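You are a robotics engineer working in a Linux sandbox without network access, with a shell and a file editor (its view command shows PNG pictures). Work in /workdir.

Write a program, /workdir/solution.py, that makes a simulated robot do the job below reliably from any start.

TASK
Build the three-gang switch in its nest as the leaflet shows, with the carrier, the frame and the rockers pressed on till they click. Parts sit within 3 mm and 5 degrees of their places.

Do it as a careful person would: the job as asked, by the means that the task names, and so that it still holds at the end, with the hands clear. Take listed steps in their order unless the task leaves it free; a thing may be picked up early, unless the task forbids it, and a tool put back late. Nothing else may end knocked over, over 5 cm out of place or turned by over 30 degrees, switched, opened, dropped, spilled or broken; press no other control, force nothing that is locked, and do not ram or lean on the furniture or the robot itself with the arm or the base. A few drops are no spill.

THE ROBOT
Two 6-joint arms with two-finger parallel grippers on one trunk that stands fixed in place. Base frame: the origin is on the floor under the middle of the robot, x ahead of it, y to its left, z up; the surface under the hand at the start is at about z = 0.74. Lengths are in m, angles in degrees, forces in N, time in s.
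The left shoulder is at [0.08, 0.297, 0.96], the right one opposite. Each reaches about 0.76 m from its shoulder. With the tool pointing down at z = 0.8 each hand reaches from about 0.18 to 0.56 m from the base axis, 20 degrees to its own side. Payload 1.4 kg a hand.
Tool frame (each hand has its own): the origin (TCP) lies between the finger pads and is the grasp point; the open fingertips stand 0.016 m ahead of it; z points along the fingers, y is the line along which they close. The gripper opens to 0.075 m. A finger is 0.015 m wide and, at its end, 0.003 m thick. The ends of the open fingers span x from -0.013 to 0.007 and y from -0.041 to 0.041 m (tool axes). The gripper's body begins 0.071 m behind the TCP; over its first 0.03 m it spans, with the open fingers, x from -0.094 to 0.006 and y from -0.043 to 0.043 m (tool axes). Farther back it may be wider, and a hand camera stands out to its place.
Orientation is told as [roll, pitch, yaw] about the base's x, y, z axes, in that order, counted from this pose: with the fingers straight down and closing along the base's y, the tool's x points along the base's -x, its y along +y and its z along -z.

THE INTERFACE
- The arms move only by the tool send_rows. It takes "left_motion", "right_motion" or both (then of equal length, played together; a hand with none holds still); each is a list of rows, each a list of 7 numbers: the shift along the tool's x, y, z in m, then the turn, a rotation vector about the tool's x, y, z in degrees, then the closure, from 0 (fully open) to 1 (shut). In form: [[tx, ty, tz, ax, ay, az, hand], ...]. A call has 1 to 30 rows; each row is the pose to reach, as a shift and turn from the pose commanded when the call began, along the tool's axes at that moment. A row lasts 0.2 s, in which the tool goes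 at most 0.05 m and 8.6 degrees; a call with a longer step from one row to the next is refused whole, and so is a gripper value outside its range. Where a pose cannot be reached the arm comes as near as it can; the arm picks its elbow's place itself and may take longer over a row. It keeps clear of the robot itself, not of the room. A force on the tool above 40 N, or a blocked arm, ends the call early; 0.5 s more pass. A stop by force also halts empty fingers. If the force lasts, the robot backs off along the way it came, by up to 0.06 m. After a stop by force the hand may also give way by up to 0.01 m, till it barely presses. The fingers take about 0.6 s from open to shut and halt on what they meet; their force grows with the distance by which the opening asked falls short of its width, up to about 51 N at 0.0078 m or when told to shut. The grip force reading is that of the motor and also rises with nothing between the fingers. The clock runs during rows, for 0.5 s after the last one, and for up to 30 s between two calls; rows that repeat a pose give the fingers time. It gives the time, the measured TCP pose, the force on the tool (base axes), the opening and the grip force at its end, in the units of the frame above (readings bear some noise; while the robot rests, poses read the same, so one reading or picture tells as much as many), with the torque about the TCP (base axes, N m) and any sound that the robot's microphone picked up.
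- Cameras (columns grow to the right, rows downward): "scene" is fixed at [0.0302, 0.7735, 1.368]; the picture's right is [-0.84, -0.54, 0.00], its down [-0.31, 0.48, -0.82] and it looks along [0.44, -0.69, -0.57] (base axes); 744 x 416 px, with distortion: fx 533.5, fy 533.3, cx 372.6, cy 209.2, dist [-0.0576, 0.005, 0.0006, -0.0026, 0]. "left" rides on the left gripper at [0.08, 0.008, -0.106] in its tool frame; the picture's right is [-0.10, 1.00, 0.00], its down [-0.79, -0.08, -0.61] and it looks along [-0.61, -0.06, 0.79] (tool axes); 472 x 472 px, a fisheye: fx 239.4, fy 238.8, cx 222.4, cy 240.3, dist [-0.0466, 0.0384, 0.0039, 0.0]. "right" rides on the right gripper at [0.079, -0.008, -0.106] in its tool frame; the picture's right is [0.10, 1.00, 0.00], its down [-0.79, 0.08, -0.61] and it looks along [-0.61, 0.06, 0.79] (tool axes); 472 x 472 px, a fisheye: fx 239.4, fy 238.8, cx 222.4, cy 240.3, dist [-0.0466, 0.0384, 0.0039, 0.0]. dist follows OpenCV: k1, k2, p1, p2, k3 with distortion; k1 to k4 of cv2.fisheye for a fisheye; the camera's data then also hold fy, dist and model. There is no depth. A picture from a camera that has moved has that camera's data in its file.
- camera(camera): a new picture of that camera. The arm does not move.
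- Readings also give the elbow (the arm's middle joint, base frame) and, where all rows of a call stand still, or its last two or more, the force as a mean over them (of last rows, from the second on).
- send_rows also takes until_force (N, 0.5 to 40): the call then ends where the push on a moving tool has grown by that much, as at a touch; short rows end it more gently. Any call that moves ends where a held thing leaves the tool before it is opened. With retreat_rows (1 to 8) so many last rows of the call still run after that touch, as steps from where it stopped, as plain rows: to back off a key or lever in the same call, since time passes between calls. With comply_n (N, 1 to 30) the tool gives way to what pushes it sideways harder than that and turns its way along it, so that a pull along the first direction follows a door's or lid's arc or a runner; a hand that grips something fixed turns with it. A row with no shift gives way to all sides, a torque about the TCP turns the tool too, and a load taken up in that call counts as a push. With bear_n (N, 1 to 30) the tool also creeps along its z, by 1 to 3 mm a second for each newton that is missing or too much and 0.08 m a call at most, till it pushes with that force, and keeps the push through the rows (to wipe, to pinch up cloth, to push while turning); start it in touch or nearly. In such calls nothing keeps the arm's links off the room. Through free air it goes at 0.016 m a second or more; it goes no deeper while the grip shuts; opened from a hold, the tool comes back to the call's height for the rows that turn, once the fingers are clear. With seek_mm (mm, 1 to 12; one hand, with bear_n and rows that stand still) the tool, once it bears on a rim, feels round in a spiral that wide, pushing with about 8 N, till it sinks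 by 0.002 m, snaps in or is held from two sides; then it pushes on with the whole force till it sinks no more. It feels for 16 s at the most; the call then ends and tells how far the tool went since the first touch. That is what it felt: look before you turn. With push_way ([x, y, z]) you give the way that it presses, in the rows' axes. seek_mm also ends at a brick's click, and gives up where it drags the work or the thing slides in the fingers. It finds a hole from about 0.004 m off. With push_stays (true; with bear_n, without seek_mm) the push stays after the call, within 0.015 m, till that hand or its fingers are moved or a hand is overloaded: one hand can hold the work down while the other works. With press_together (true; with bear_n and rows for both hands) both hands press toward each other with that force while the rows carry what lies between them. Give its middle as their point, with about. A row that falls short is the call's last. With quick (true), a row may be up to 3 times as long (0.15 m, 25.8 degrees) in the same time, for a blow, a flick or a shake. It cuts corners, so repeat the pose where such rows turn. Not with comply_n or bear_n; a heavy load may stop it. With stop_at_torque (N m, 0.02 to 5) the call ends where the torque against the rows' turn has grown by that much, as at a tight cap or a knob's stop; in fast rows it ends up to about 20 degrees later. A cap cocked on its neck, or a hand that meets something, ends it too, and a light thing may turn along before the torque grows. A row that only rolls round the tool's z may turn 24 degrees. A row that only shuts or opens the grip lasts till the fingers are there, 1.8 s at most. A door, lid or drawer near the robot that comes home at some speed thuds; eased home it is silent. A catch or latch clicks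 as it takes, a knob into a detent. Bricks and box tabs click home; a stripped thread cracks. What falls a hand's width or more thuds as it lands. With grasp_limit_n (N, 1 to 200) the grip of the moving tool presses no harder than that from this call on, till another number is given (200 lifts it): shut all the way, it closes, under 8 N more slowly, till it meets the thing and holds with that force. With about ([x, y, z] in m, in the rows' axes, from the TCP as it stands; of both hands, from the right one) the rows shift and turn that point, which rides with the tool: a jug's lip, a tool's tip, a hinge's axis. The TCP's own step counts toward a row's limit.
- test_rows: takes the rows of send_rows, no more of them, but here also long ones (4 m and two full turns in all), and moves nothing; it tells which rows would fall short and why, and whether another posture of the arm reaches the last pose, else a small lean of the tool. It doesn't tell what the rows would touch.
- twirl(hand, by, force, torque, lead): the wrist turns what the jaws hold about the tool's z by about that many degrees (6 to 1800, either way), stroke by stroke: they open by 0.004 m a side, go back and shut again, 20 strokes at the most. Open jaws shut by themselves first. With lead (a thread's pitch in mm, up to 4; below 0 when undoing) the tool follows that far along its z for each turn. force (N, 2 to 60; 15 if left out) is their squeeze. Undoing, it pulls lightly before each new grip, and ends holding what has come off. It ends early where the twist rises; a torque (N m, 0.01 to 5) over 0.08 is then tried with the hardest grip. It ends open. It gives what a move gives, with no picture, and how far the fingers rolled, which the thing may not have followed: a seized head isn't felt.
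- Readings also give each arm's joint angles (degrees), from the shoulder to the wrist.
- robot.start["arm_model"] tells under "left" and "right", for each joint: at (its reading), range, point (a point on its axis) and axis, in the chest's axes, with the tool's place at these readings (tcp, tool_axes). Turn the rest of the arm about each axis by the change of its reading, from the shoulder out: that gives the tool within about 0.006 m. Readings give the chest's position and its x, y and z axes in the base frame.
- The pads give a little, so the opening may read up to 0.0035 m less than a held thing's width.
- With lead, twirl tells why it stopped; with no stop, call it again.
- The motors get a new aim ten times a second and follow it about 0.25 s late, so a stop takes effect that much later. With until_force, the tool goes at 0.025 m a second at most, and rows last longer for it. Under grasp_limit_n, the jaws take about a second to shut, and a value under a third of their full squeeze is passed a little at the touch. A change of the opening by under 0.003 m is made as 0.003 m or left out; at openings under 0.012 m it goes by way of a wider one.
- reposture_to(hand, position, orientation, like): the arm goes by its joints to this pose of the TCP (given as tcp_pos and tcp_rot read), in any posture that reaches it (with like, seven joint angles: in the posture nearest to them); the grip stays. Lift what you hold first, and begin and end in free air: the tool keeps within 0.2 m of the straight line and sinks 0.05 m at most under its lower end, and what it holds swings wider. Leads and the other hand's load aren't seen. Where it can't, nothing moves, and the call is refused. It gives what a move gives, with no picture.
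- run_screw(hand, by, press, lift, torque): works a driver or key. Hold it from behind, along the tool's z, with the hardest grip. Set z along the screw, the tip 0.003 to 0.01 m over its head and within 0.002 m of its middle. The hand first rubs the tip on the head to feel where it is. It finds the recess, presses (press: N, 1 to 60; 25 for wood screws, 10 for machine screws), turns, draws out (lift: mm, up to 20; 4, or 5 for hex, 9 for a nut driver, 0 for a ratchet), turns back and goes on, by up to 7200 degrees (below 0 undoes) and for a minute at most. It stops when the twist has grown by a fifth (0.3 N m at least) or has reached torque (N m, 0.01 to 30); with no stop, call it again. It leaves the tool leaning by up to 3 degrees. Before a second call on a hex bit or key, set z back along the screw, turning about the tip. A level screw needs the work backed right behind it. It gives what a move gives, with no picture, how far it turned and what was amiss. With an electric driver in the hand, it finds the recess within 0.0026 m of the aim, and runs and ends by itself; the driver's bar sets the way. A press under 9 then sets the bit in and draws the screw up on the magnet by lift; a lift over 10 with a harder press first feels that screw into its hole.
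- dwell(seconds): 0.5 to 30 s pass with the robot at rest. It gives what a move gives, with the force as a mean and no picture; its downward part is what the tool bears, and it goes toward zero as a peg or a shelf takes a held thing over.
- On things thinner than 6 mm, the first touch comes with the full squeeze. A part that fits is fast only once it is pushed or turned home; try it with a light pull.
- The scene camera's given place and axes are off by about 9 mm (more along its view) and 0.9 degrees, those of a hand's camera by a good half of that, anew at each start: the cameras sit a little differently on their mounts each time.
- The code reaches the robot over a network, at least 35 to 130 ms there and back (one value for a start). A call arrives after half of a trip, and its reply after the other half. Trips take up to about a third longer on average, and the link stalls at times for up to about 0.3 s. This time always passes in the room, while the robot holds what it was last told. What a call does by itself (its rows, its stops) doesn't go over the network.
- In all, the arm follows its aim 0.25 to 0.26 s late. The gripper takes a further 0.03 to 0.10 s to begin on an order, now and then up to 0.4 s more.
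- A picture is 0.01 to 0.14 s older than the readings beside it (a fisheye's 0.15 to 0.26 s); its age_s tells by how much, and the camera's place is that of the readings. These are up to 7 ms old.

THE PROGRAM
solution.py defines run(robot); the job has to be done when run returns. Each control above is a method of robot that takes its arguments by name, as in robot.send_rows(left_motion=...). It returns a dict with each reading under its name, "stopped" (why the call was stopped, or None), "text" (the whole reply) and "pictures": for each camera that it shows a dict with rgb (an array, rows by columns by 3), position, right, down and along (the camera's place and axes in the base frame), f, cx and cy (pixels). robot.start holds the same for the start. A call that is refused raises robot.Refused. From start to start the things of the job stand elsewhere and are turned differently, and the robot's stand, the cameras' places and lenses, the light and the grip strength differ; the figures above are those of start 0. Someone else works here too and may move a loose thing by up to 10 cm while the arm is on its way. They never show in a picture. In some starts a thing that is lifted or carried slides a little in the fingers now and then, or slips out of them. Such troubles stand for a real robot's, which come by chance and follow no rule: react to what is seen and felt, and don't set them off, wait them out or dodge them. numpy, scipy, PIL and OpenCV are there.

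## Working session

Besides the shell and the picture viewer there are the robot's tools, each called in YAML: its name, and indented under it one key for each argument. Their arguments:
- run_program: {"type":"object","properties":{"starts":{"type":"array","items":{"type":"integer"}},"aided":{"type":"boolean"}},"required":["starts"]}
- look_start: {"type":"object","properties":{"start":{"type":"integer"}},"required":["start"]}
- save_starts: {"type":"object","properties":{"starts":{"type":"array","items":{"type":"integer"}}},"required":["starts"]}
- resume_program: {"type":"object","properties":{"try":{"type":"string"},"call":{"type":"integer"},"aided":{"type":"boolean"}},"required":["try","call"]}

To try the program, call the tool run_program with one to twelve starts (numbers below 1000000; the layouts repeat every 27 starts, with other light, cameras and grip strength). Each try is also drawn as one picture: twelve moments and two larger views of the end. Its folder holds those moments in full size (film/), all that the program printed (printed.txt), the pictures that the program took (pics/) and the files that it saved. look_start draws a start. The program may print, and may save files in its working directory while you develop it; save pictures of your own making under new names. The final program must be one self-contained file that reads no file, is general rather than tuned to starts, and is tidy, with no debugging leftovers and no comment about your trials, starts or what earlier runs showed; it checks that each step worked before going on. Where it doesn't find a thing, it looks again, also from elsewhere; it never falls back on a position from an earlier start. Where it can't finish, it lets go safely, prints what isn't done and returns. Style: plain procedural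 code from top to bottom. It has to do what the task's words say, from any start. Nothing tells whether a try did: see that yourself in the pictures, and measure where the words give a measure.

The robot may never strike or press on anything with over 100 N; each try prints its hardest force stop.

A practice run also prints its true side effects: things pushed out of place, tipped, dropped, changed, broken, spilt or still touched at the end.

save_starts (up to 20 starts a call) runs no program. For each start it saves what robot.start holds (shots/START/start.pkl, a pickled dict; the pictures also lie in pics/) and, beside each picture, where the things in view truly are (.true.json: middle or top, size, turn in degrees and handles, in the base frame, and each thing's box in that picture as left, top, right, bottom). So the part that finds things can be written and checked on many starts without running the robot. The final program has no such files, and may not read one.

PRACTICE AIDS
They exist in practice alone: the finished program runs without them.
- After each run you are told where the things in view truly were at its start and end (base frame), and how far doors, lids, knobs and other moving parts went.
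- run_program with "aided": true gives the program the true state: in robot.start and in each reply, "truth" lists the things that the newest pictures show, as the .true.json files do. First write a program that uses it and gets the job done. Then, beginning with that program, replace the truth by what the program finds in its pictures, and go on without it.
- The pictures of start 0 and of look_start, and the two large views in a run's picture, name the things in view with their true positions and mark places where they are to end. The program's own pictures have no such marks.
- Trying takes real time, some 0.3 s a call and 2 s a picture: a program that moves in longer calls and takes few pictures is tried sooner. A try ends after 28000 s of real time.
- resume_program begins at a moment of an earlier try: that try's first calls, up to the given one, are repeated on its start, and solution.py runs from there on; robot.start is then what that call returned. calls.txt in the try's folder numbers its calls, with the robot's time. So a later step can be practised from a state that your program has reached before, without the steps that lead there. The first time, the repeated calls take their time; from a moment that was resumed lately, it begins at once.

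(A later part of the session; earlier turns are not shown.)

```bash
cd /workdir; cat lib0.py lib1.py
```

```text
import functools
import itertools
from types import SimpleNamespace

import cv2
import numpy as np
from numpy.linalg import inv, norm
from scipy.optimize import least_squares
from scipy.spatial.transform import Rotation

MM = 0.001
TABLE = 0.74
HANDS = ("left", "right")
SIDE = {"left": 1, "right": -1}
DOWN = np.diag([-1.0, 1.0, -1.0])
OPEN = 0.075

# What the program has found out so far; run() fills it.
S = SimpleNamespace()


# ---------------------------------------------------------------- poses

def pose(rot=np.eye(3), at=(0, 0, 0)):
    T = np.eye(4)
    T[:3, :3], T[:3, 3] = rot, at
    return T


def shift(x=0.0, y=0.0, z=0.0):
    return pose(at=(x, y, z))


def turn(axis, degrees):
    c, s = np.cos(np.radians(degrees)), np.sin(np.radians(degrees))
    i, j = {"x": (1, 2), "y": (2, 0), "z": (0, 1)}[axis]
    T = np.eye(4)
    T[i, i], T[i, j], T[j, i], T[j, j] = c, -s, s, c
    return T


def twist(v):
    """The pose for a rotation vector (radians) followed by a shift."""
    return pose(cv2.Rodrigues(np.array(v[:3], float))[0], v[3:6])


def untwist(T):
    return np.r_[Rotation.from_matrix(T[:3, :3]).as_rotvec(), T[:3, 3]]


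def apply(T, points):
    return np.asarray(points) @ T[:3, :3].T + T[:3, 3]


def angle(A, B):
    return np.degrees(np.arccos(np.clip((np.trace(A[:3, :3].T @ B[:3, :3]) - 1) / 2, -1, 1)))


def blend(A, B, share):
    return A @ twist(untwist(inv(A) @ B) * share)


def aimed(at, heading=0.0, tilt=0.0):
    """A tool pose whose fingers lean out by tilt towards heading."""
    return shift(*at) @ turn("z", heading) @ turn("y", -tilt) @ pose(DOWN)


def yaw_of(T):
    return np.degrees(np.arctan2(T[1, 0], T[0, 0]))


# ---------------------------------------------------------------- the arms

UPPER_ARM, FOREARM, ELBOW_BEND = 0.264, 0.2522, np.radians(13.76)
WRIST, HAND_LENGTH, HAND_OFFSET, SHOULDER_OFFSET = 0.074, 0.1665, 0.0437, 0.02
JOINT_LOW = np.radians([-140, -80, 10, -86, 6, -115])
JOINT_HIGH = np.radians([165, 114, 170, 86, 174, 115])
STICKING = np.radians([0.35, 0.85, 0.8, 0.5, 0.35, 0.45])
ROCKING = STICKING * [1, 1, -1, 1, -1, 1]
BEAM = np.array([0.151, 0.362, 0.86])
HAND_BALLS = np.array([(x, side * y, z, radius) for side in (-1, 1) for x, y, z, radius in
                       ((-5, 33, -22, 39), (76, 7, -137, 34), (-76, 56, -68, 25))]) * MM


def arm_base(hand):
    return np.array([0.06, 0.3 * SIDE[hand], 0.96])


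def forward(hand, q):
    side, up = SIDE[hand], np.array([0, 0, 1.0])
    out = np.array([np.cos(q[0]), -side * np.sin(q[0]), 0])
    across = np.array([-out[1], out[0], 0])
    slope, pitch = q[1] + q[2] - ELBOW_BEND, np.pi - q[1] - q[2] - q[3]
    down, ahead = out * np.sin(pitch) - up * np.cos(pitch), out * np.cos(pitch) + up * np.sin(pitch)
    wrist = (arm_base(hand) + WRIST * down
             + out * (SHOULDER_OFFSET + UPPER_ARM * np.sin(q[1]) + FOREARM * np.sin(slope))
             + up * (UPPER_ARM * np.cos(q[1]) + FOREARM * np.cos(slope)))
    z = down * np.sin(q[4]) - side * across * np.cos(q[4])
    beside = across * np.sin(q[4]) + side * down * np.cos(q[4])
    x = -ahead * np.cos(q[5]) - side * beside * np.sin(q[5])
    y = beside * np.cos(q[5]) - side * ahead * np.sin(q[5])
    return pose(np.column_stack([x, y, z]), wrist + HAND_OFFSET * x + HAND_LENGTH * z)


def inverse(hand, T):
    """Joint angles for one or many tool poses, and the length the arm has to spare."""
    side = SIDE[hand]
    x, y, z = T[..., :3, 0], T[..., :3, 1], T[..., :3, 2]
    wrist = T[..., :3, 3] - HAND_OFFSET * x - HAND_LENGTH * z - arm_base(hand)
    swing = np.arctan2(wrist[..., 1], wrist[..., 0])
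    c, s = np.cos(swing), np.sin(swing)
    pitch = np.arctan2(z[..., 0] * c + z[..., 1] * s, -z[..., 2])
    lean = np.arcsin(np.clip(z[..., 1] * c - z[..., 0] * s, -1, 1))
    far = np.hypot(wrist[..., 0], wrist[..., 1]) - SHOULDER_OFFSET - WRIST * np.sin(pitch)
    high = wrist[..., 2] + WRIST * np.cos(pitch)
    span = np.hypot(far, high)
    bend = np.arccos(np.clip((span ** 2 - UPPER_ARM ** 2 - FOREARM ** 2) / (2 * UPPER_ARM * FOREARM), -1, 1))
    shoulder = np.arctan2(far, high) - np.arctan2(FOREARM * np.sin(bend), UPPER_ARM + FOREARM * np.cos(bend))
    ahead = np.stack([c * np.cos(pitch), s * np.cos(pitch), np.sin(pitch)], -1)
    roll = np.arctan2((y * ahead).sum(-1), -(x * ahead).sum(-1))
    elbow = bend + ELBOW_BEND
    q = [-side * swing, shoulder, elbow, np.pi - pitch - shoulder - elbow, np.pi / 2 + side * lean, -side * roll]
    return np.stack(q, -1), UPPER_ARM + FOREARM - span


def body_room(T):
    """For one or many tool poses, how far the hand stays from the beam that carries the arms."""
    places = HAND_BALLS[:, :3] @ T[..., :3, :3].swapaxes(-1, -2) + T[..., None, :3, 3]
    outside = np.abs(places) - BEAM
    return (norm(np.maximum(outside, 0), axis=-1) - HAND_BALLS[:, 3]).min(-1)


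def reachable(hand, T, spare=0.006):
    q, left_over = inverse(hand, T)
    return (left_over > spare) & (q > JOINT_LOW).all(-1) & (q < JOINT_HIGH).all(-1) & (body_room(T) > 2 * spare)


def weight_levers(q):
    """How hard gravity pulls on each joint, in shares of its pull on the stretched arm."""
    pitch = np.pi - q[1] - q[2] - q[3]
    hand = np.sin(pitch) * (0.4 + 0.6 * np.sin(q[4]))
    forearm = 0.8 * np.sin(q[1] + q[2] - ELBOW_BEND) + 0.2 * hand
    return np.array([0, 0.55 * np.sin(q[1]) + 0.45 * forearm, forearm, hand, -np.cos(pitch) * np.cos(q[4]), 0])


def true_pose(hand, q, errors=None):
    """Where the tool really is when the motors read q: offsets, sag and the tool's seat."""
    e = S.errors[hand] if errors is None else errors
    return forward(hand, q + e[:6] + e[6:12] * weight_levers(q)) @ twist(e[12:18])


def motor_pose(hand, T):
    """The pose that the motors read when the tool really is at T."""
    e = S.errors[hand]
    real = inverse(hand, T @ inv(twist(e[12:18])))[0]
    q = real - e[:6]
    return forward(hand, q - e[6:12] * weight_levers(q))


def reading(hand, reply=None):
    reply = reply or S.reply
    rot = Rotation.from_euler("xyz", reply[hand + "_tcp_rot"], degrees=True).as_matrix()
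    return pose(rot @ DOWN, reply[hand + "_tcp_pos"])


def where(hand):
    return true_pose(hand, inverse(hand, reading(hand))[0])


def width(hand):
    return S.reply[hand + "_width"]


def between(A, B, step=0.035, degrees=7.0):
    count = int(np.ceil(max(norm((B - A)[:3, 3]) / step, angle(A, B) / degrees, 1)))
    return [blend(A, B, (k + 1) / count) for k in range(count)]


def play(hand, poses, gap=None, **options):
    """Send motor poses as rows. Returns False if the call ended early or fell short."""
    if gap is not None:
        S.gap[hand] = gap
    closure = float(np.clip(1 - S.gap[hand] / OPEN, 0, 1))
    poses = [T for A, B in zip([S.command[hand]] + poses, poses) for T in between(A, B, 0.046, 8.4)]
    for first in range(0, len(poses), 30):
        batch, back = poses[first:first + 30], inv(S.command[hand])
        steps = [untwist(back @ T) for T in batch]
        rows = [[*map(float, v[3:]), *map(float, np.degrees(v[:3])), closure] for v in steps]
        S.reply = S.robot.send_rows(**{hand + "_motion": rows}, **options)
        S.command[hand] = batch[-1]
        S.clicks += "snap" in S.reply["text"] or "click" in S.reply["text"]
        if S.reply["stopped"] or "out of reach" in S.reply["text"]:
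            S.command[hand], S.rests[hand] = reading(hand), 0
            return False
    return True


def easing(hand, T, rows=16):
    """Rows that rock the joints to and fro about T, ever less, which frees them of their friction."""
    q = inverse(hand, T)[0] - S.droop[hand]
    return [forward(hand, q + ROCKING * strength * (-1) ** k)
            for k, strength in enumerate(np.r_[np.linspace(1.9, 0.4, rows), 0])]


def come_to_rest(hand, poses, gap=None):
    """Go through motor poses and ease the joints at the last."""
    return play(hand, poses + easing(hand, poses[-1]), gap)


def swing(hand, A, B):
    """Motor poses from A to B with all joints turning evenly."""
    qa, qb = inverse(hand, A)[0], inverse(hand, B)[0]
    count = int(np.ceil(np.degrees(np.abs(qb - qa).max()) / 6)) + 1
    poses = [A]
    for k in range(count):
        poses += between(poses[-1], forward(hand, qa + (qb - qa) * (k + 1) / count), 0.045, 8.2)
    return poses[1:]


def move(hand, T, gap=None):
    """Slowly and straight to the true pose T."""
    return come_to_rest(hand, between(S.command[hand], motor_pose(hand, T), 0.008), gap)


def settle(hand, T, within, gap, narrow, lead):
    """Come to rest at the true pose T, as nearly as friction allows; within counts along the room's axes.

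    Moving fingers may shake a joint loose, so the pose must also hold once they have gone from gap to narrow.
    lead is how far beyond T the hand is aimed; it is improved in place.
    """
    for attempt in range(6):
        for step in (lambda: move(hand, shift(*lead) @ T, gap), lambda: narrow == gap or play(hand, [S.command[hand]], narrow)):
            if not step():
                return False
            off = (where(hand) - T)[:3, 3]
            if norm(off / within) > 1 + 0.2 * attempt:
                break
        else:
            return True
        lead -= off / (attempt + 2.5)
    return norm(off / within) < 3


# ---------------------------------------------------------------- pictures

def project(pic, points):
    """Pixels of points given in the fisheye camera's frame."""
    k, off = pic["dist"], np.hypot(points[..., 0], points[..., 1]) + 1e-12
    t = np.arctan2(off, points[..., 2])
    t2 = t * t
    scale = t * (1 + t2 * (k[0] + t2 * (k[1] + t2 * (k[2] + t2 * k[3])))) / off
    return np.stack([pic["cx"] + pic["f"] * scale * points[..., 0],
                     pic["cy"] + pic["fy"] * scale * points[..., 1]], -1)


def rays(pic, pixels):
    k = pic["dist"]
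    x, y = (pixels[..., 0] - pic["cx"]) / pic["f"], (pixels[..., 1] - pic["cy"]) / pic["fy"]
    off = np.hypot(x, y) + 1e-12
    grid = np.linspace(0, 1.6, 800)
    t = np.interp(off, grid * (1 + k[0] * grid ** 2 + k[1] * grid ** 4 + k[2] * grid ** 6 + k[3] * grid ** 8), grid)
    return np.stack([np.sin(t) * x / off, np.sin(t) * y / off, np.cos(t)], -1)


def given_pose(pic):
    u, _, v = np.linalg.svd(np.column_stack([pic["right"], pic["down"], pic["along"]]))
    return pose(u @ v, pic["position"])


def camera_pose(pic):
    return true_pose(pic["hand"], pic["q"]) @ S.mount[pic["hand"]]


def prepare(pic, hand, gap):
    """Add to a picture the joint angles, the camera's true pose and the colour gradients."""
    pic = dict(pic, hand=hand, gap=gap)
    pic["q"] = inverse(hand, given_pose(pic) @ inv(S.given_mount[hand]))[0]
    pic["pose"] = camera_pose(pic)
    rgb = cv2.GaussianBlur(pic["rgb"].astype(np.float32), (0, 0), 0.6)
    tones = np.dstack([rgb.mean(2), 2 * (rgb[..., 0] - rgb[..., 1]), 1.5 * (rgb[..., 2] - rgb[..., 1])])
    pic["dx"], pic["dy"] = cv2.Scharr(tones, -1, 1, 0) / 32, cv2.Scharr(tones, -1, 0, 1) / 32
    return pic


def look(hand):
    return prepare(S.robot.camera(camera=hand)["pictures"][hand], hand, width(hand))


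def in_view(pic, pixels, margin=4):
    size = np.array(pic["rgb"].shape[1::-1])
    return ((pixels > margin) & (pixels < size - 1 - margin)).all(-1) & (
        norm(pixels - [pic["cx"], pic["cy"]], axis=-1) < 1.02 * pic["f"] - margin)


def lookup(image, pixels):
    at = np.clip(np.rint(pixels).astype(int), 0, np.array(image.shape[1::-1]) - 1)
    return image[at[..., 1], at[..., 0]]


# ---------------------------------------------------------------- edge models

def rectangle(x, y, z, length, depth, inside=0):
    """Four edges; inside is +1 where the inside is brighter, -1 where darker, 0 if either."""
    corners = [(x + a * length / 2, y + b * depth / 2, z) for a, b in ((-1, -1), (1, -1), (1, 1), (-1, 1))]
    return [(corners[k], corners[(k + 1) % 4], inside) for k in range(4)]


def circle(x, y, z, radius, inside=0):
    corners = [(x + 1.05 * radius * np.cos(a), y + 1.05 * radius * np.sin(a), z) for a in np.arange(10) * np.pi / 5]
    return [(corners[k], corners[(k + 1) % 10], inside) for k in range(10)]


def box_edges(x, y, low, high, length, depth):
    top, foot = rectangle(x, y, high, length, depth), rectangle(x, y, low, length, depth)
    return top + foot + [(a[0], b[0], 0) for a, b in zip(top, foot)]


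def spans(boxes):
    """Lowest and highest corners of boxes given in mm as (x, y, low, high, length, depth)."""
    return np.array([[(x - length / 2, y - depth / 2, low), (x + length / 2, y + depth / 2, high)]
                     for x, y, low, high, length, depth in boxes], float).reshape(-1, 2, 3) * MM


def edge_model(edges, boxes=(), step=1.5):
    """Points along edges, and the boxes that may hide them; from mm."""
    points, ways, signs = [np.zeros((0, 3))], [np.zeros((0, 3))], []
    for a, b, sign in edges:
        a, b = np.array(a, float), np.array(b, float)
        length = norm(b - a)
        count = max(1, round((length - 2) / step))
        share = 0.5 + ((np.arange(count) + 0.5) / count - 0.5) * max(length - 2, 0) / length
        points.append(a + share[:, None] * (b - a))
        ways.append(np.tile((b - a) / length, (count, 1)))
        signs += [sign] * count
    return SimpleNamespace(points=np.vstack(points) * MM, ways=np.vstack(ways), signs=np.array(signs, int),
                           faces=np.zeros((len(signs), 2, 3)), bevels=np.zeros(len(signs)), boxes=spans(boxes))


def picked(model, which):
    return SimpleNamespace(**{name: value if name == "boxes" else value[which] for name, value in vars(model).items()})


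def joined(models):
    return SimpleNamespace(**{name: np.concatenate([getattr(m, name) for m in models]) for name in vars(models[0])})


def inside(points, boxes, margin=0.0):
    return ((points[..., None, :] > boxes[:, 0] - margin) & (points[..., None, :] < boxes[:, 1] + margin)).all(-1).any(-1)


def solid(layers, marks=(), step=1.2):
    """The edge model of a body made of layers, each some boxes and the bevel of their outer edges."""
    body, models = spans([box for boxes, _ in layers for box in boxes]), [edge_model(marks, (), step)]
    for boxes, bevel in layers:
        for box in boxes:
            model = edge_model(box_edges(*box), [box], step)
            across = np.sign(model.points - model.boxes[0].mean(0))[:, None] * np.eye(3)
            model.faces = across[np.abs(model.ways) < 0.5].reshape(-1, 2, 3)
            filled = [inside(model.points + 1e-4 * (a * model.faces[:, 0] + b * model.faces[:, 1]), body)
                      for a, b in ((1, 1), (1, -1), (-1, 1))]
            outer = (np.abs(model.points) > np.abs(spans(boxes)).max((0, 1)) - 1e-6)[:, :2].any(1)
            model.bevels = bevel * MM * outer
            end = np.abs((model.points - model.boxes[0].mean(0)) * model.ways).sum(1) + model.bevels
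            whole = end < np.abs((model.boxes[0, 1] - model.boxes[0, 0]) * model.ways).sum(1) / 2
            models.append(picked(model, ~np.any(filled, axis=0) & whole))
< truncated lines 366-451 >
...cumsum(seen) % max(1, seen.sum() // 200) == 0
    best = (-np.inf, T, np.zeros(2))
    for yaw, scale in itertools.product(yaws, scales):
        tried = T @ turn("z", yaw)
        tried[:3, 3] *= scale
        pixels, normals = edge_pixels(pic, tried, model.points[seen], model.ways[seen])
        corners = np.clip(np.rint(pixels).astype(int) + pad - pixels_off, 0, np.array(slope.shape[1::-1]) - pad)
        votes = np.zeros((pad, pad), np.float32)
        for (u, v), normal, sign in zip(corners, normals.astype(np.float32), model.signs[seen]):
            vote = slope[v:v + pad, u:u + pad] @ normal
            votes += vote * sign if sign else 0.6 * np.abs(vote)
        if votes.max() > best[0]:
            best = (votes.max(), tried, np.array(np.unravel_index(votes.argmax(), votes.shape))[::-1] - pixels_off)
    _, T, off = best
    middle = project(pic, T[:3, 3])
    return twist(np.r_[np.cross(rays(pic, middle), rays(pic, middle + off)), 0, 0, 0]) @ T


# ---------------------------------------------------------------- the fingers

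def finger_model(gap):
    """The fingers' outline as their own camera sees it, in the tool's frame."""
    edges = []
    for side in (-1, 1):
        for a, b in (((6.8, 2.6, 15), (6.8, 5.6, -2)), ((7, 6.3, -9), (7, 16.1, -33)),
                     ((-11, -0.1, 14), (-41.6, 1.55, -22)), ((7, -0.3, 16), (7, 2.7, 16))):
            edges.append((*[(x, side * (gap / MM / 2 + y), z) for x, y, z in (a, b)], 0))
    model = edge_model(edges, step=1.5)
    return picked(model, np.repeat(np.arange(len(model.points)), np.where(model.points[:, 2] > 15.9 * MM, 4, 1)))


def fill(mask, pic, T, corners, value=1):
    """Paint the outline of a convex body with these corners."""
    pairs = np.array(list(itertools.combinations(range(len(corners)), 2)))
    share = np.linspace(0, 1, 5)[:, None, None]
    points = (corners[pairs[:, 0]] * share + corners[pairs[:, 1]] * (1 - share)).reshape(-1, 3)
    outline = cv2.convexHull(np.rint(project(pic, apply(T, points)) * 8).astype(np.int32))
    cv2.fillConvexPoly(mask, outline, value, cv2.LINE_8, 3)


def finger_pieces(gap):
    """Each finger as convex pieces, in the tool's frame."""
    levels = [(16, -6.5, 0, 2.5), (-6, -25, 0, 6.3), (-45, -60, 0, 22), (-62, -94, 0, 24)]
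    return [np.array([(x, side * (gap / MM / 2 + y), z) for z, back, inner, outer in pair
                      for x, y in ((7, inner), (7, outer), (back, inner), (back, inner + 2.5))]) * MM
            for side in (-1, 1) for pair in zip(levels, levels[1:])]


def hand_mask(pic, margin=2):
    """The pixels that the hand itself covers."""
    mask, T = np.zeros(pic["rgb"].shape[:2], np.uint8), inv(S.mount[pic["hand"]])
    for piece in finger_pieces(pic["gap"]):
        fill(mask, pic, T, piece)
    mask[int(project(pic, apply(T, [0.007, 0, -0.05]))[1]):] = 1
    return cv2.dilate(mask, np.ones((2 * margin + 1,) * 2, np.uint8)) > 0


# ---------------------------------------------------------------- the nest
# Its frame: origin in the middle of the housing's top, x along it towards the lamp, y towards the bar.

PITCH = 30
FIXTURE_EDGES = [edge for a in (-1, 1) for edge in rectangle(a * 57.5, 0, -6.6, 9.5, 29.6, 1) + [
    edge for b in (-1, 1) for edge in rectangle(a * 34, b * 31.45, -6.6, 21.7, 9.7, 1)
    + circle(a * 66.8, b * 37.8, -13.3, 4.1, 1)]]
HOUSING_EDGES = (rectangle(0, 0, 0, 104, 52, 1) + rectangle(0, 17.95, 0, 72.3, 9.1, -1)
                 + rectangle(44.45, 0.25, 0, 8.4, 14.4, -1)
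                 + [edge for x in (-PITCH, 0, PITCH) for edge in
                    rectangle(x, 0.4, 0, 12.4, 20.55, -1) + rectangle(x, -17.35, 0, 14.4, 10.1, -1)])
HOUSING_BOX = (0, 0, -14, 0, 104, 52)
EMPTY_NEST = edge_model(FIXTURE_EDGES + HOUSING_EDGES, [HOUSING_BOX], 2)


def start_up(robot):
    S.robot, S.reply = robot, robot.start
    S.command = {hand: reading(hand) for hand in HANDS}
    S.loose, S.built, S.fixtures, S.failed, S.held, S.working = [], [], [], [], None, None
    S.droop = {hand: np.zeros(6) for hand in HANDS}
    S.gap = {hand: OPEN for hand in HANDS}
    S.rests = {hand: 30 for hand in HANDS}
    S.errors = {hand: np.zeros(18) for hand in HANDS}
    S.gains = {hand: np.ones(3, np.float32) for hand in HANDS}
    S.given_mount, S.mount, S.sightings, S.nest, S.clicks = {}, {}, [], None, 0
    for hand in HANDS:
        model = robot.start["arm_model"][hand]
        u, _, v = np.linalg.svd(np.array(model["tool_axes"]).T)
        tool = pose(u @ v, robot.start[hand + "_tcp_pos"])
        S.given_mount[hand] = S.mount[hand] = inv(tool) @ given_pose(robot.start["pictures"][hand])


def fit_mount(hand, pics):
    """Where the camera really sits on the hand, from the fingers' outline at several openings."""
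    views = [(pic, np.eye(4), finger_model(pic["gap"]), None) for pic in pics]
    by_hue = [(dict(pic, dx=pic["dx"][..., [1, 1]], dy=pic["dy"][..., [1, 1]]), *rest) for pic, *rest in views]
    given, spread, best = inv(S.given_mount[hand]), (0.4, 0.4, 0.4, 10, 10, 10), (0, None)
    for along, (pic, _, model, _) in itertools.product(np.arange(-0.018, 0.013, 0.006), by_hue[::2]):
        T = pose(given[:3, :3], search_edges(pic, shift(z=along) @ given, model, 26)[:3, 3])
        best = max(best, fit_edges(by_hue, T, spread, (4, 3, 3, 2, 2, 1.5))[::-1], key=lambda found: found[0])
    T, score = fit_edges(views, best[1], spread, (1.5, 1, 1, 0.7, 0.7))
    return score, inv(T)
from lib0 import *

CAMERA_BOX = apply(shift(80, 0, -106) @ turn("y", -37), list(itertools.product((-11, 11), (-14, -5, 5, 14), (-28, -17, -7, 3)))) * MM
HAND_CORNERS = np.vstack([CAMERA_BOX, np.array([(x, y, z) for x, z in ((7, 16), (-13, 16), (7, -71), (-97, -51))
                                                for y in (-43, 43)]) * MM])
SAFE = TABLE + 0.075


def lifted(T, level=SAFE):
    """The pose raised till all of the hand and its load is above the level."""
    points = HAND_CORNERS
    if S.held:
        points = np.vstack([points, apply(S.held.pose, S.held.corners)])
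    return shift(z=max(0, level - apply(T, points)[:, 2].min())) @ T


def drawn_in(hand, T):
    """The pose, brought towards the arm's base till the arm reaches it."""
    way = (arm_base(hand) - T[:3, 3]) * [1, 1, 0]
    for back in np.arange(0, 0.2, 0.004):
        if inverse(hand, shift(*way / norm(way) * back) @ T)[1] > 0.004:
            break
    return shift(*way / norm(way) * back) @ T


def kept_off(T):
    """The pose, moved ahead till the hand is well clear of the robot's body."""
    for ahead in np.arange(0, 0.15, 0.005):
        if body_room(shift(x=ahead) @ T) > 0.02:
            break
    return shift(x=ahead) @ T


def travel(hand, T, gap=None, level=SAFE, ease=False):
    """To the true pose T by way of the free room above the table."""
    goal = motor_pose(hand, T)
    first, last = (drawn_in(hand, lifted(P, level)) for P in (S.command[hand], goal))
    poses = [S.command[hand]]
    for P in [first] + [drawn_in(hand, kept_off(lifted(P, level))) for P in swing(hand, first, last)] + [last, goal]:
        poses += between(poses[-1], P, 0.045, 8.3)
    if not (come_to_rest(hand, poses[1:], gap) if ease else play(hand, poses[1:] + [goal] * 2, gap)):
        return False
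    if ease and S.rests[hand] >= 4:
        S.droop[hand] += 0.15 * np.clip(inverse(hand, reading(hand))[0] - inverse(hand, goal)[0], -STICKING, STICKING)
    # A stop leaves the commanded pose unknown; the places where the arm comes to rest tell it anew.
    while S.rests[hand] < 4 and play(hand, easing(hand, goal)):
        S.rests[hand] += 1
        asked = forward(hand, inverse(hand, reading(hand))[0] - S.droop[hand])
        S.command[hand] = blend(S.command[hand], asked, 1 / S.rests[hand])
    return True


def park(hand, gap=None):
    return travel(hand, aimed((0.27, 0.45 * SIDE[hand], 0.93), 15 * SIDE[hand]), gap)


# ---------------------------------------------------------------- colours

MAT = np.array([57.0, 88.0, 76.0], np.float32)


def balanced(pic):
    """The picture with its colours scaled so that the mat has its usual green."""
    if "balanced" not in pic:
        rgb = cv2.GaussianBlur(pic["rgb"].astype(np.float32), (0, 0), 0.8)
        some = cv2.blur(rgb, (5, 5))[::4, ::4].reshape(-1, 3)
        green = some[(some[:, 1] > 1.15 * some[:, 0] + 3) & (some[:, 1] > some[:, 2]) & (some[:, 2] > 0.5 * some[:, 1])]
        if len(green) > 200:
            S.gains[pic["hand"]] = MAT / np.median(green, axis=0)
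        pic["balanced"] = rgb * S.gains[pic["hand"]]
    return pic["balanced"]


def chroma(rgb):
    """Redness, blueness and lightness."""
    r, g, b = np.moveaxis(np.log(rgb + 6), -1, 0)
    return r - g, b - g, g - np.log(MAT[1] + 6)


def from_above(pic, level, step=0.002):
    """The table as seen from above: colours, which of them are valid, and their places."""
    x, y = np.meshgrid(np.arange(0.2, 0.86, step), np.arange(-0.66, 0.66, step))
    places = np.dstack([x, y, np.full_like(x, level)])
    pixels = project(pic, apply(inv(pic["pose"]), places))
    valid = in_view(pic, pixels) & ~lookup(hand_mask(pic, 4), pixels)
    return cv2.remap(balanced(pic), pixels.astype(np.float32), None, cv2.INTER_LINEAR), valid, places


# ---------------------------------------------------------------- finding the nest

NEST_TOP = TABLE + 0.024


def fit_nest(pic, guess, model=EMPTY_NEST, pixels_off=0, covered=None):
    """The nest's pose in the camera's frame, from a guess of it, and the share of its edges found."""
    covered = hand_mask(pic) if covered is None else covered
    if pixels_off:
        wide = pixels_off > 15
        guess = search_edges(pic, guess, model, pixels_off, (-9, -6, -3, 0, 3, 6, 9) if wide else (0,),
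                             (0.94, 0.97, 1, 1.03, 1.06) if wide else (0.98, 1, 1.02), covered)
    return fit_edges([(pic, np.eye(4), model, covered)], guess, [2, 2, 2, 4, 4, 4])


def find_nest(pics):
    """The nest is the large blue-grey thing whose edges fit the model."""
    best = (0, np.eye(4))
    for pic in pics:
        rgb, valid, places = from_above(pic, NEST_TOP - 0.012)
        red, blue, _ = chroma(rgb)
        mask = cv2.morphologyEx((valid & (red > -0.25) & (red < 0.12) & (blue > -0.03)).astype(np.uint8),
                                cv2.MORPH_CLOSE, np.ones((5, 5)))
        count, labels, stats, _ = cv2.connectedComponentsWithStats(cv2.morphologyEx(mask, cv2.MORPH_OPEN, np.ones((9, 9))))
        for k in np.nonzero((stats[:, 4] > 2000) & (stats[:, 4] < 6500))[0]:
            middle, sides, slant = cv2.minAreaRect((places[labels == k][:, :2] / MM).astype(np.float32))
            for flip in (0, 180):
                guess = shift(middle[0] * MM, middle[1] * MM, NEST_TOP) @ turn("z", slant + flip + 90 * (sides[1] > sides[0]))
                T, score = fit_nest(pic, inv(pic["pose"]) @ guess, pixels_off=20)
                best = max(best, (score, pic["pose"] @ T), key=lambda found: found[0])
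    return best


# ---------------------------------------------------------------- calibrating the arms on the nest

ERROR_SPREAD = np.r_[np.radians([1.2, 1.5, 1.5, 1.5, 1.5, 3, 0.01, 0.6, 0.6, 0.5, 0.4, 0.01, 0.7, 0.7, 0.7]), 0.002, 0.002, 0.003]


def calibrate():
    """Fit the arms' errors and the nest's place to all sightings of the nest."""
    def unpack(v):
        return ({"left": v[:18] * ERROR_SPREAD, "right": v[18:36] * ERROR_SPREAD},
                shift(v[36] * 0.01, v[37] * 0.01, NEST_TOP) @ turn("z", v[38]))

    def misses(v):
        errors, nest = unpack(v)
        out = [v[:36]]
        for hand, q, seen in S.sightings:
            miss = untwist(inv(true_pose(hand, q, errors[hand]) @ S.mount[hand] @ seen) @ nest)
            far = norm(seen[:3, 3]) / 0.2
            out += [miss[:3] / np.radians(0.15 + 0.15 * far ** 2), miss[3:] / ((0.5 + 0.3 * far ** 2) * MM)]
        return np.concatenate(out)

    v = np.r_[S.errors["left"] / ERROR_SPREAD, S.errors["right"] / ERROR_SPREAD, S.nest[:2, 3] * 100, yaw_of(S.nest)]
    S.errors, S.nest = unpack(least_squares(misses, v, loss="soft_l1", f_scale=2, max_nfev=15, ftol=1e-4).x)
    return misses(v)


def viewpoint(hand, target, heading, tilt, distance, off=22):
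    """The tool pose whose camera sees the target at this distance, off degrees from the fingers' direction."""
    T = aimed((0, 0, 0), heading, tilt)
    sight = apply(T @ turn("y", -off), [0, 0, distance])
    return shift(*np.array(target) - sight - apply(T, S.mount[hand][:3, 3])) @ T


def sight_nest(pic, pixels_off):
    T, score = fit_nest(pic, inv(pic["pose"]) @ S.nest, pixels_off=pixels_off)
    if score > 0.6:
        S.sightings.append((pic["hand"], pic["q"], T))
    return score


def calibrate_arm(hand):
    """Look at the nest from many sides. Returns the pictures."""
    pics = []
    for heading, tilt, distance in [(0, 12, 0.27), (35, 30, 0.22), (0, 38, 0.21), (-35, 15, 0.2),
                                    (-90, 42, 0.21), (-90, 25, 0.2), (-60, 30, 0.26), (0, 25, 0.19)]:
        T = viewpoint(hand, S.nest[:3, 3], heading * SIDE[hand], tilt, distance, 15)
        travel(hand, drawn_in(hand, lifted(T, TABLE + 0.06)), level=TABLE + 0.06)
        pics.append(look(hand))
        score = sight_nest(pics[-1], 30 if len(pics) < 3 else 10)
        note("nest %.2f" % score)
        if len(pics) < 3:
            calibrate()
    calibrate()
    return pics


def overview(hand, aside=0.0):
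    """Pictures of this arm's half of the table."""
    pics = []
    for x, y, tilt in [(0.3, 0.4, 0), (0.44, 0.47, 15), (0.57, 0.48, 27), (0.6, 0.28, 27), (0.53, 0.08, 24),
                       (0.42, 0.12, 15), (0.29, 0.15, 0)]:
        travel(hand, drawn_in(hand, aimed((x - abs(aside), y * SIDE[hand] + aside, 0.92), 0, tilt)), OPEN)
        pics.append(look(hand))
    return pics


def calibrate_camera(hand):
    for aside in (0, -0.08, 0.06):
        pics = []
        for gap in (0.075, 0.045, 0.015):
            travel(hand, aimed((0.3 - abs(aside), (0.42 + aside) * SIDE[hand], 0.88), 0, -20), gap)
            play(hand, [S.command[hand]] * 2)
            pics.append(look(hand))
        score, S.mount[hand] = fit_mount(hand, pics)
        note("mount %.2f" % score, tw(inv(S.given_mount[hand]) @ S.mount[hand]))
        if score > 0.65:
            return


def get_ready():
    """Find the nest and learn the errors of the cameras and arms. Returns pictures of the whole table."""
    pics = []
    for hand in HANDS:
        park(hand)
    for hand in HANDS:
        calibrate_camera(hand)
        for aside in (0, -0.05, 0.05):
            pics += overview(hand, aside)
            if S.nest is None:
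                score, T = find_nest(pics[-7:])
                S.nest = shift(*T[:2, 3], NEST_TOP) @ turn("z", yaw_of(T)) if score > 0.55 else None
            if S.nest is not None:
                break
        else:
            return []
        pics += calibrate_arm(hand)
        park(hand)
    return [dict(pic, pose=camera_pose(pic)) for pic in pics]
```

```bash
cd /workdir; sed -n 360,455p lib0.py
```

```text
                      for a, b in ((1, 1), (1, -1), (-1, 1))]
            outer = (np.abs(model.points) > np.abs(spans(boxes)).max((0, 1)) - 1e-6)[:, :2].any(1)
            model.bevels = bevel * MM * outer
            end = np.abs((model.points - model.boxes[0].mean(0)) * model.ways).sum(1) + model.bevels
            whole = end < np.abs((model.boxes[0, 1] - model.boxes[0, 0]) * model.ways).sum(1) / 2
            models.append(picked(model, ~np.any(filled, axis=0) & whole))
    return joined(models)


def outline(model, eye):
    """Where the edges show from this eye, bevels allowed for, and how sharp they look."""
    facing = np.einsum("nij,nj->ni", model.faces, eye - model.points)
    crease = (facing > 0).all(1)
    first = np.where(crease, 0.5, (facing[:, 0] > 0) == (facing.sum(1) > 0))[:, None]
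    cut = first * model.faces[:, 0] + (1 - first) * model.faces[:, 1]
    sharp = np.where(crease, 0.5 / (1 + (model.bevels / (0.6 * MM)) ** 2), 1.0)
    return model.points - cut * model.bevels[:, None], sharp


def hidden(points, eye, boxes):
    """Which points the boxes hide from the eye."""
    way = (eye - points + 1e-10)[:, None]
    a, b = (boxes[:, 0] + 2e-5 - points[:, None]) / way, (boxes[:, 1] - 2e-5 - points[:, None]) / way
    return (np.maximum(np.minimum(a, b).max(2), 0) < np.minimum(np.maximum(a, b).min(2), 1)).any(1)


def edge_pixels(pic, T, points, ways):
    """Pixels and outward normals of edge points; T takes them to the camera's frame."""
    pixels = project(pic, apply(T, points))
    along = project(pic, apply(T, points + ways * 1e-4)) - pixels
    along /= norm(along, axis=1, keepdims=True) + 1e-12
    return pixels, np.column_stack([along[:, 1], -along[:, 0]])


def match_edges(pic, T, model, reach, covered=None):
    """Find in the picture the edge nearest to each visible model point."""
    points, sharp = outline(model, inv(T)[:3, 3])
    pixels, normals = edge_pixels(pic, T, points, model.ways)
    seen = in_view(pic, pixels) & ~hidden(model.points, inv(T)[:3, 3], model.boxes)
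    if covered is not None:
        seen &= ~lookup(covered, pixels)
    pixels, normals, signs = pixels[seen], normals[seen], model.signs[seen, None]
    if not seen.any():
        return points[seen], pixels, normals, np.zeros(0), np.zeros(0)
    offsets = np.arange(-np.ceil(2.5 * reach + 1), np.ceil(2.5 * reach + 1) + 0.1, 0.5)
    at = (pixels[:, None] + offsets[:, None] * normals[:, None]).astype(np.float32)
    slope = (cv2.remap(pic["dx"], at, None, cv2.INTER_CUBIC) * normals[:, None, :1]
             + cv2.remap(pic["dy"], at, None, cv2.INTER_CUBIC) * normals[:, None, 1:])
    strength = np.where(signs == 0, norm(slope, axis=2), np.maximum(0, slope[..., 0] * signs))
    peaks = (strength[:, 1:-1] >= strength[:, :-2]) & (strength[:, 1:-1] > strength[:, 2:])
    merit = peaks * np.sqrt(strength[:, 1:-1]) * np.exp(-0.5 * (offsets[1:-1] / (1.5 * reach)) ** 2)
    row, k = np.arange(len(pixels)), merit.argmax(1) + 1
    before, peak, after = strength[row, k - 1], strength[row, k], strength[row, k + 1]
    off = offsets[k] + np.clip(0.25 * (before - after) / np.minimum(before - 2 * peak + after, -1e-6), -0.5, 0.5)
    weights = (merit.max(1) > 0) * peak ** 2 / (peak ** 2 + 16) * np.exp(-0.5 * (off / reach) ** 2)
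    return points[seen], pixels + normals * off[:, None], normals, weights * sharp[seen], sharp[seen]


def fit_edges(views, T, spread, reaches=(3, 2, 1.5, 1, 1, 0.7, 0.7), seat=np.eye(4)):
    """Move the pose T till the model's edges lie on those in the pictures.

    views holds (picture, camera pose, model, covered pixels). spread says how far T may be
    off about (degrees) and along (mm) its own axes; the model sits at seat in T.
    Returns the model's pose and the share of its edges found.
    """
    scale, v, score = np.r_[np.radians(spread[:3]), np.array(spread[3:]) * MM], np.zeros(6), 0.0
    for reach in reaches:
        normal, side, found = np.eye(6), v.copy(), np.zeros(2)
        for pic, camera, model, covered in views:
            start = inv(camera) @ T
            points, pixels, normals, weights, worth = match_edges(pic, start @ twist(v * scale) @ seat, model, reach, covered)
            misses = [((project(pic, apply(start @ twist((v + d) * scale) @ seat, points)) - pixels) * normals).sum(1)
                      for d in np.vstack([np.zeros(6), np.eye(6) * 1e-3])]
            slopes = (np.array(misses[1:]) - misses[0]) / 1e-3
            normal += (slopes * weights) @ slopes.T
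            side += (slopes * weights) @ misses[0]
            found += weights.sum(), worth.sum()
        v -= np.linalg.solve(normal, side)
        score = found[0] / max(found[1], 10)
    return T @ twist(v * scale) @ seat, score


def search_edges(pic, T, model, pixels_off, yaws=(0,), scales=(1,), covered=None):
    """The pose near T (model to camera) whose edges fit best, over shifts, turns and distances."""
    slope = cv2.GaussianBlur(np.dstack([pic["dx"][..., 0], pic["dy"][..., 0]]), (0, 0), 1.2)
    slope /= norm(slope, axis=2, keepdims=True) + 4
    if covered is not None:
        slope[covered] = 0
    pad = 2 * pixels_off + 1
    slope = np.pad(slope, ((pad, pad), (pad, pad), (0, 0)))
    seen = ~hidden(model.points, inv(T)[:3, 3], model.boxes)
    seen &= np.cumsum(seen) % max(1, seen.sum() // 200) == 0
    best = (-np.inf, T, np.zeros(2))
    for yaw, scale in itertools.product(yaws, scales):
        tried = T @ turn("z", yaw)
        tried[:3, 3] *= scale
```

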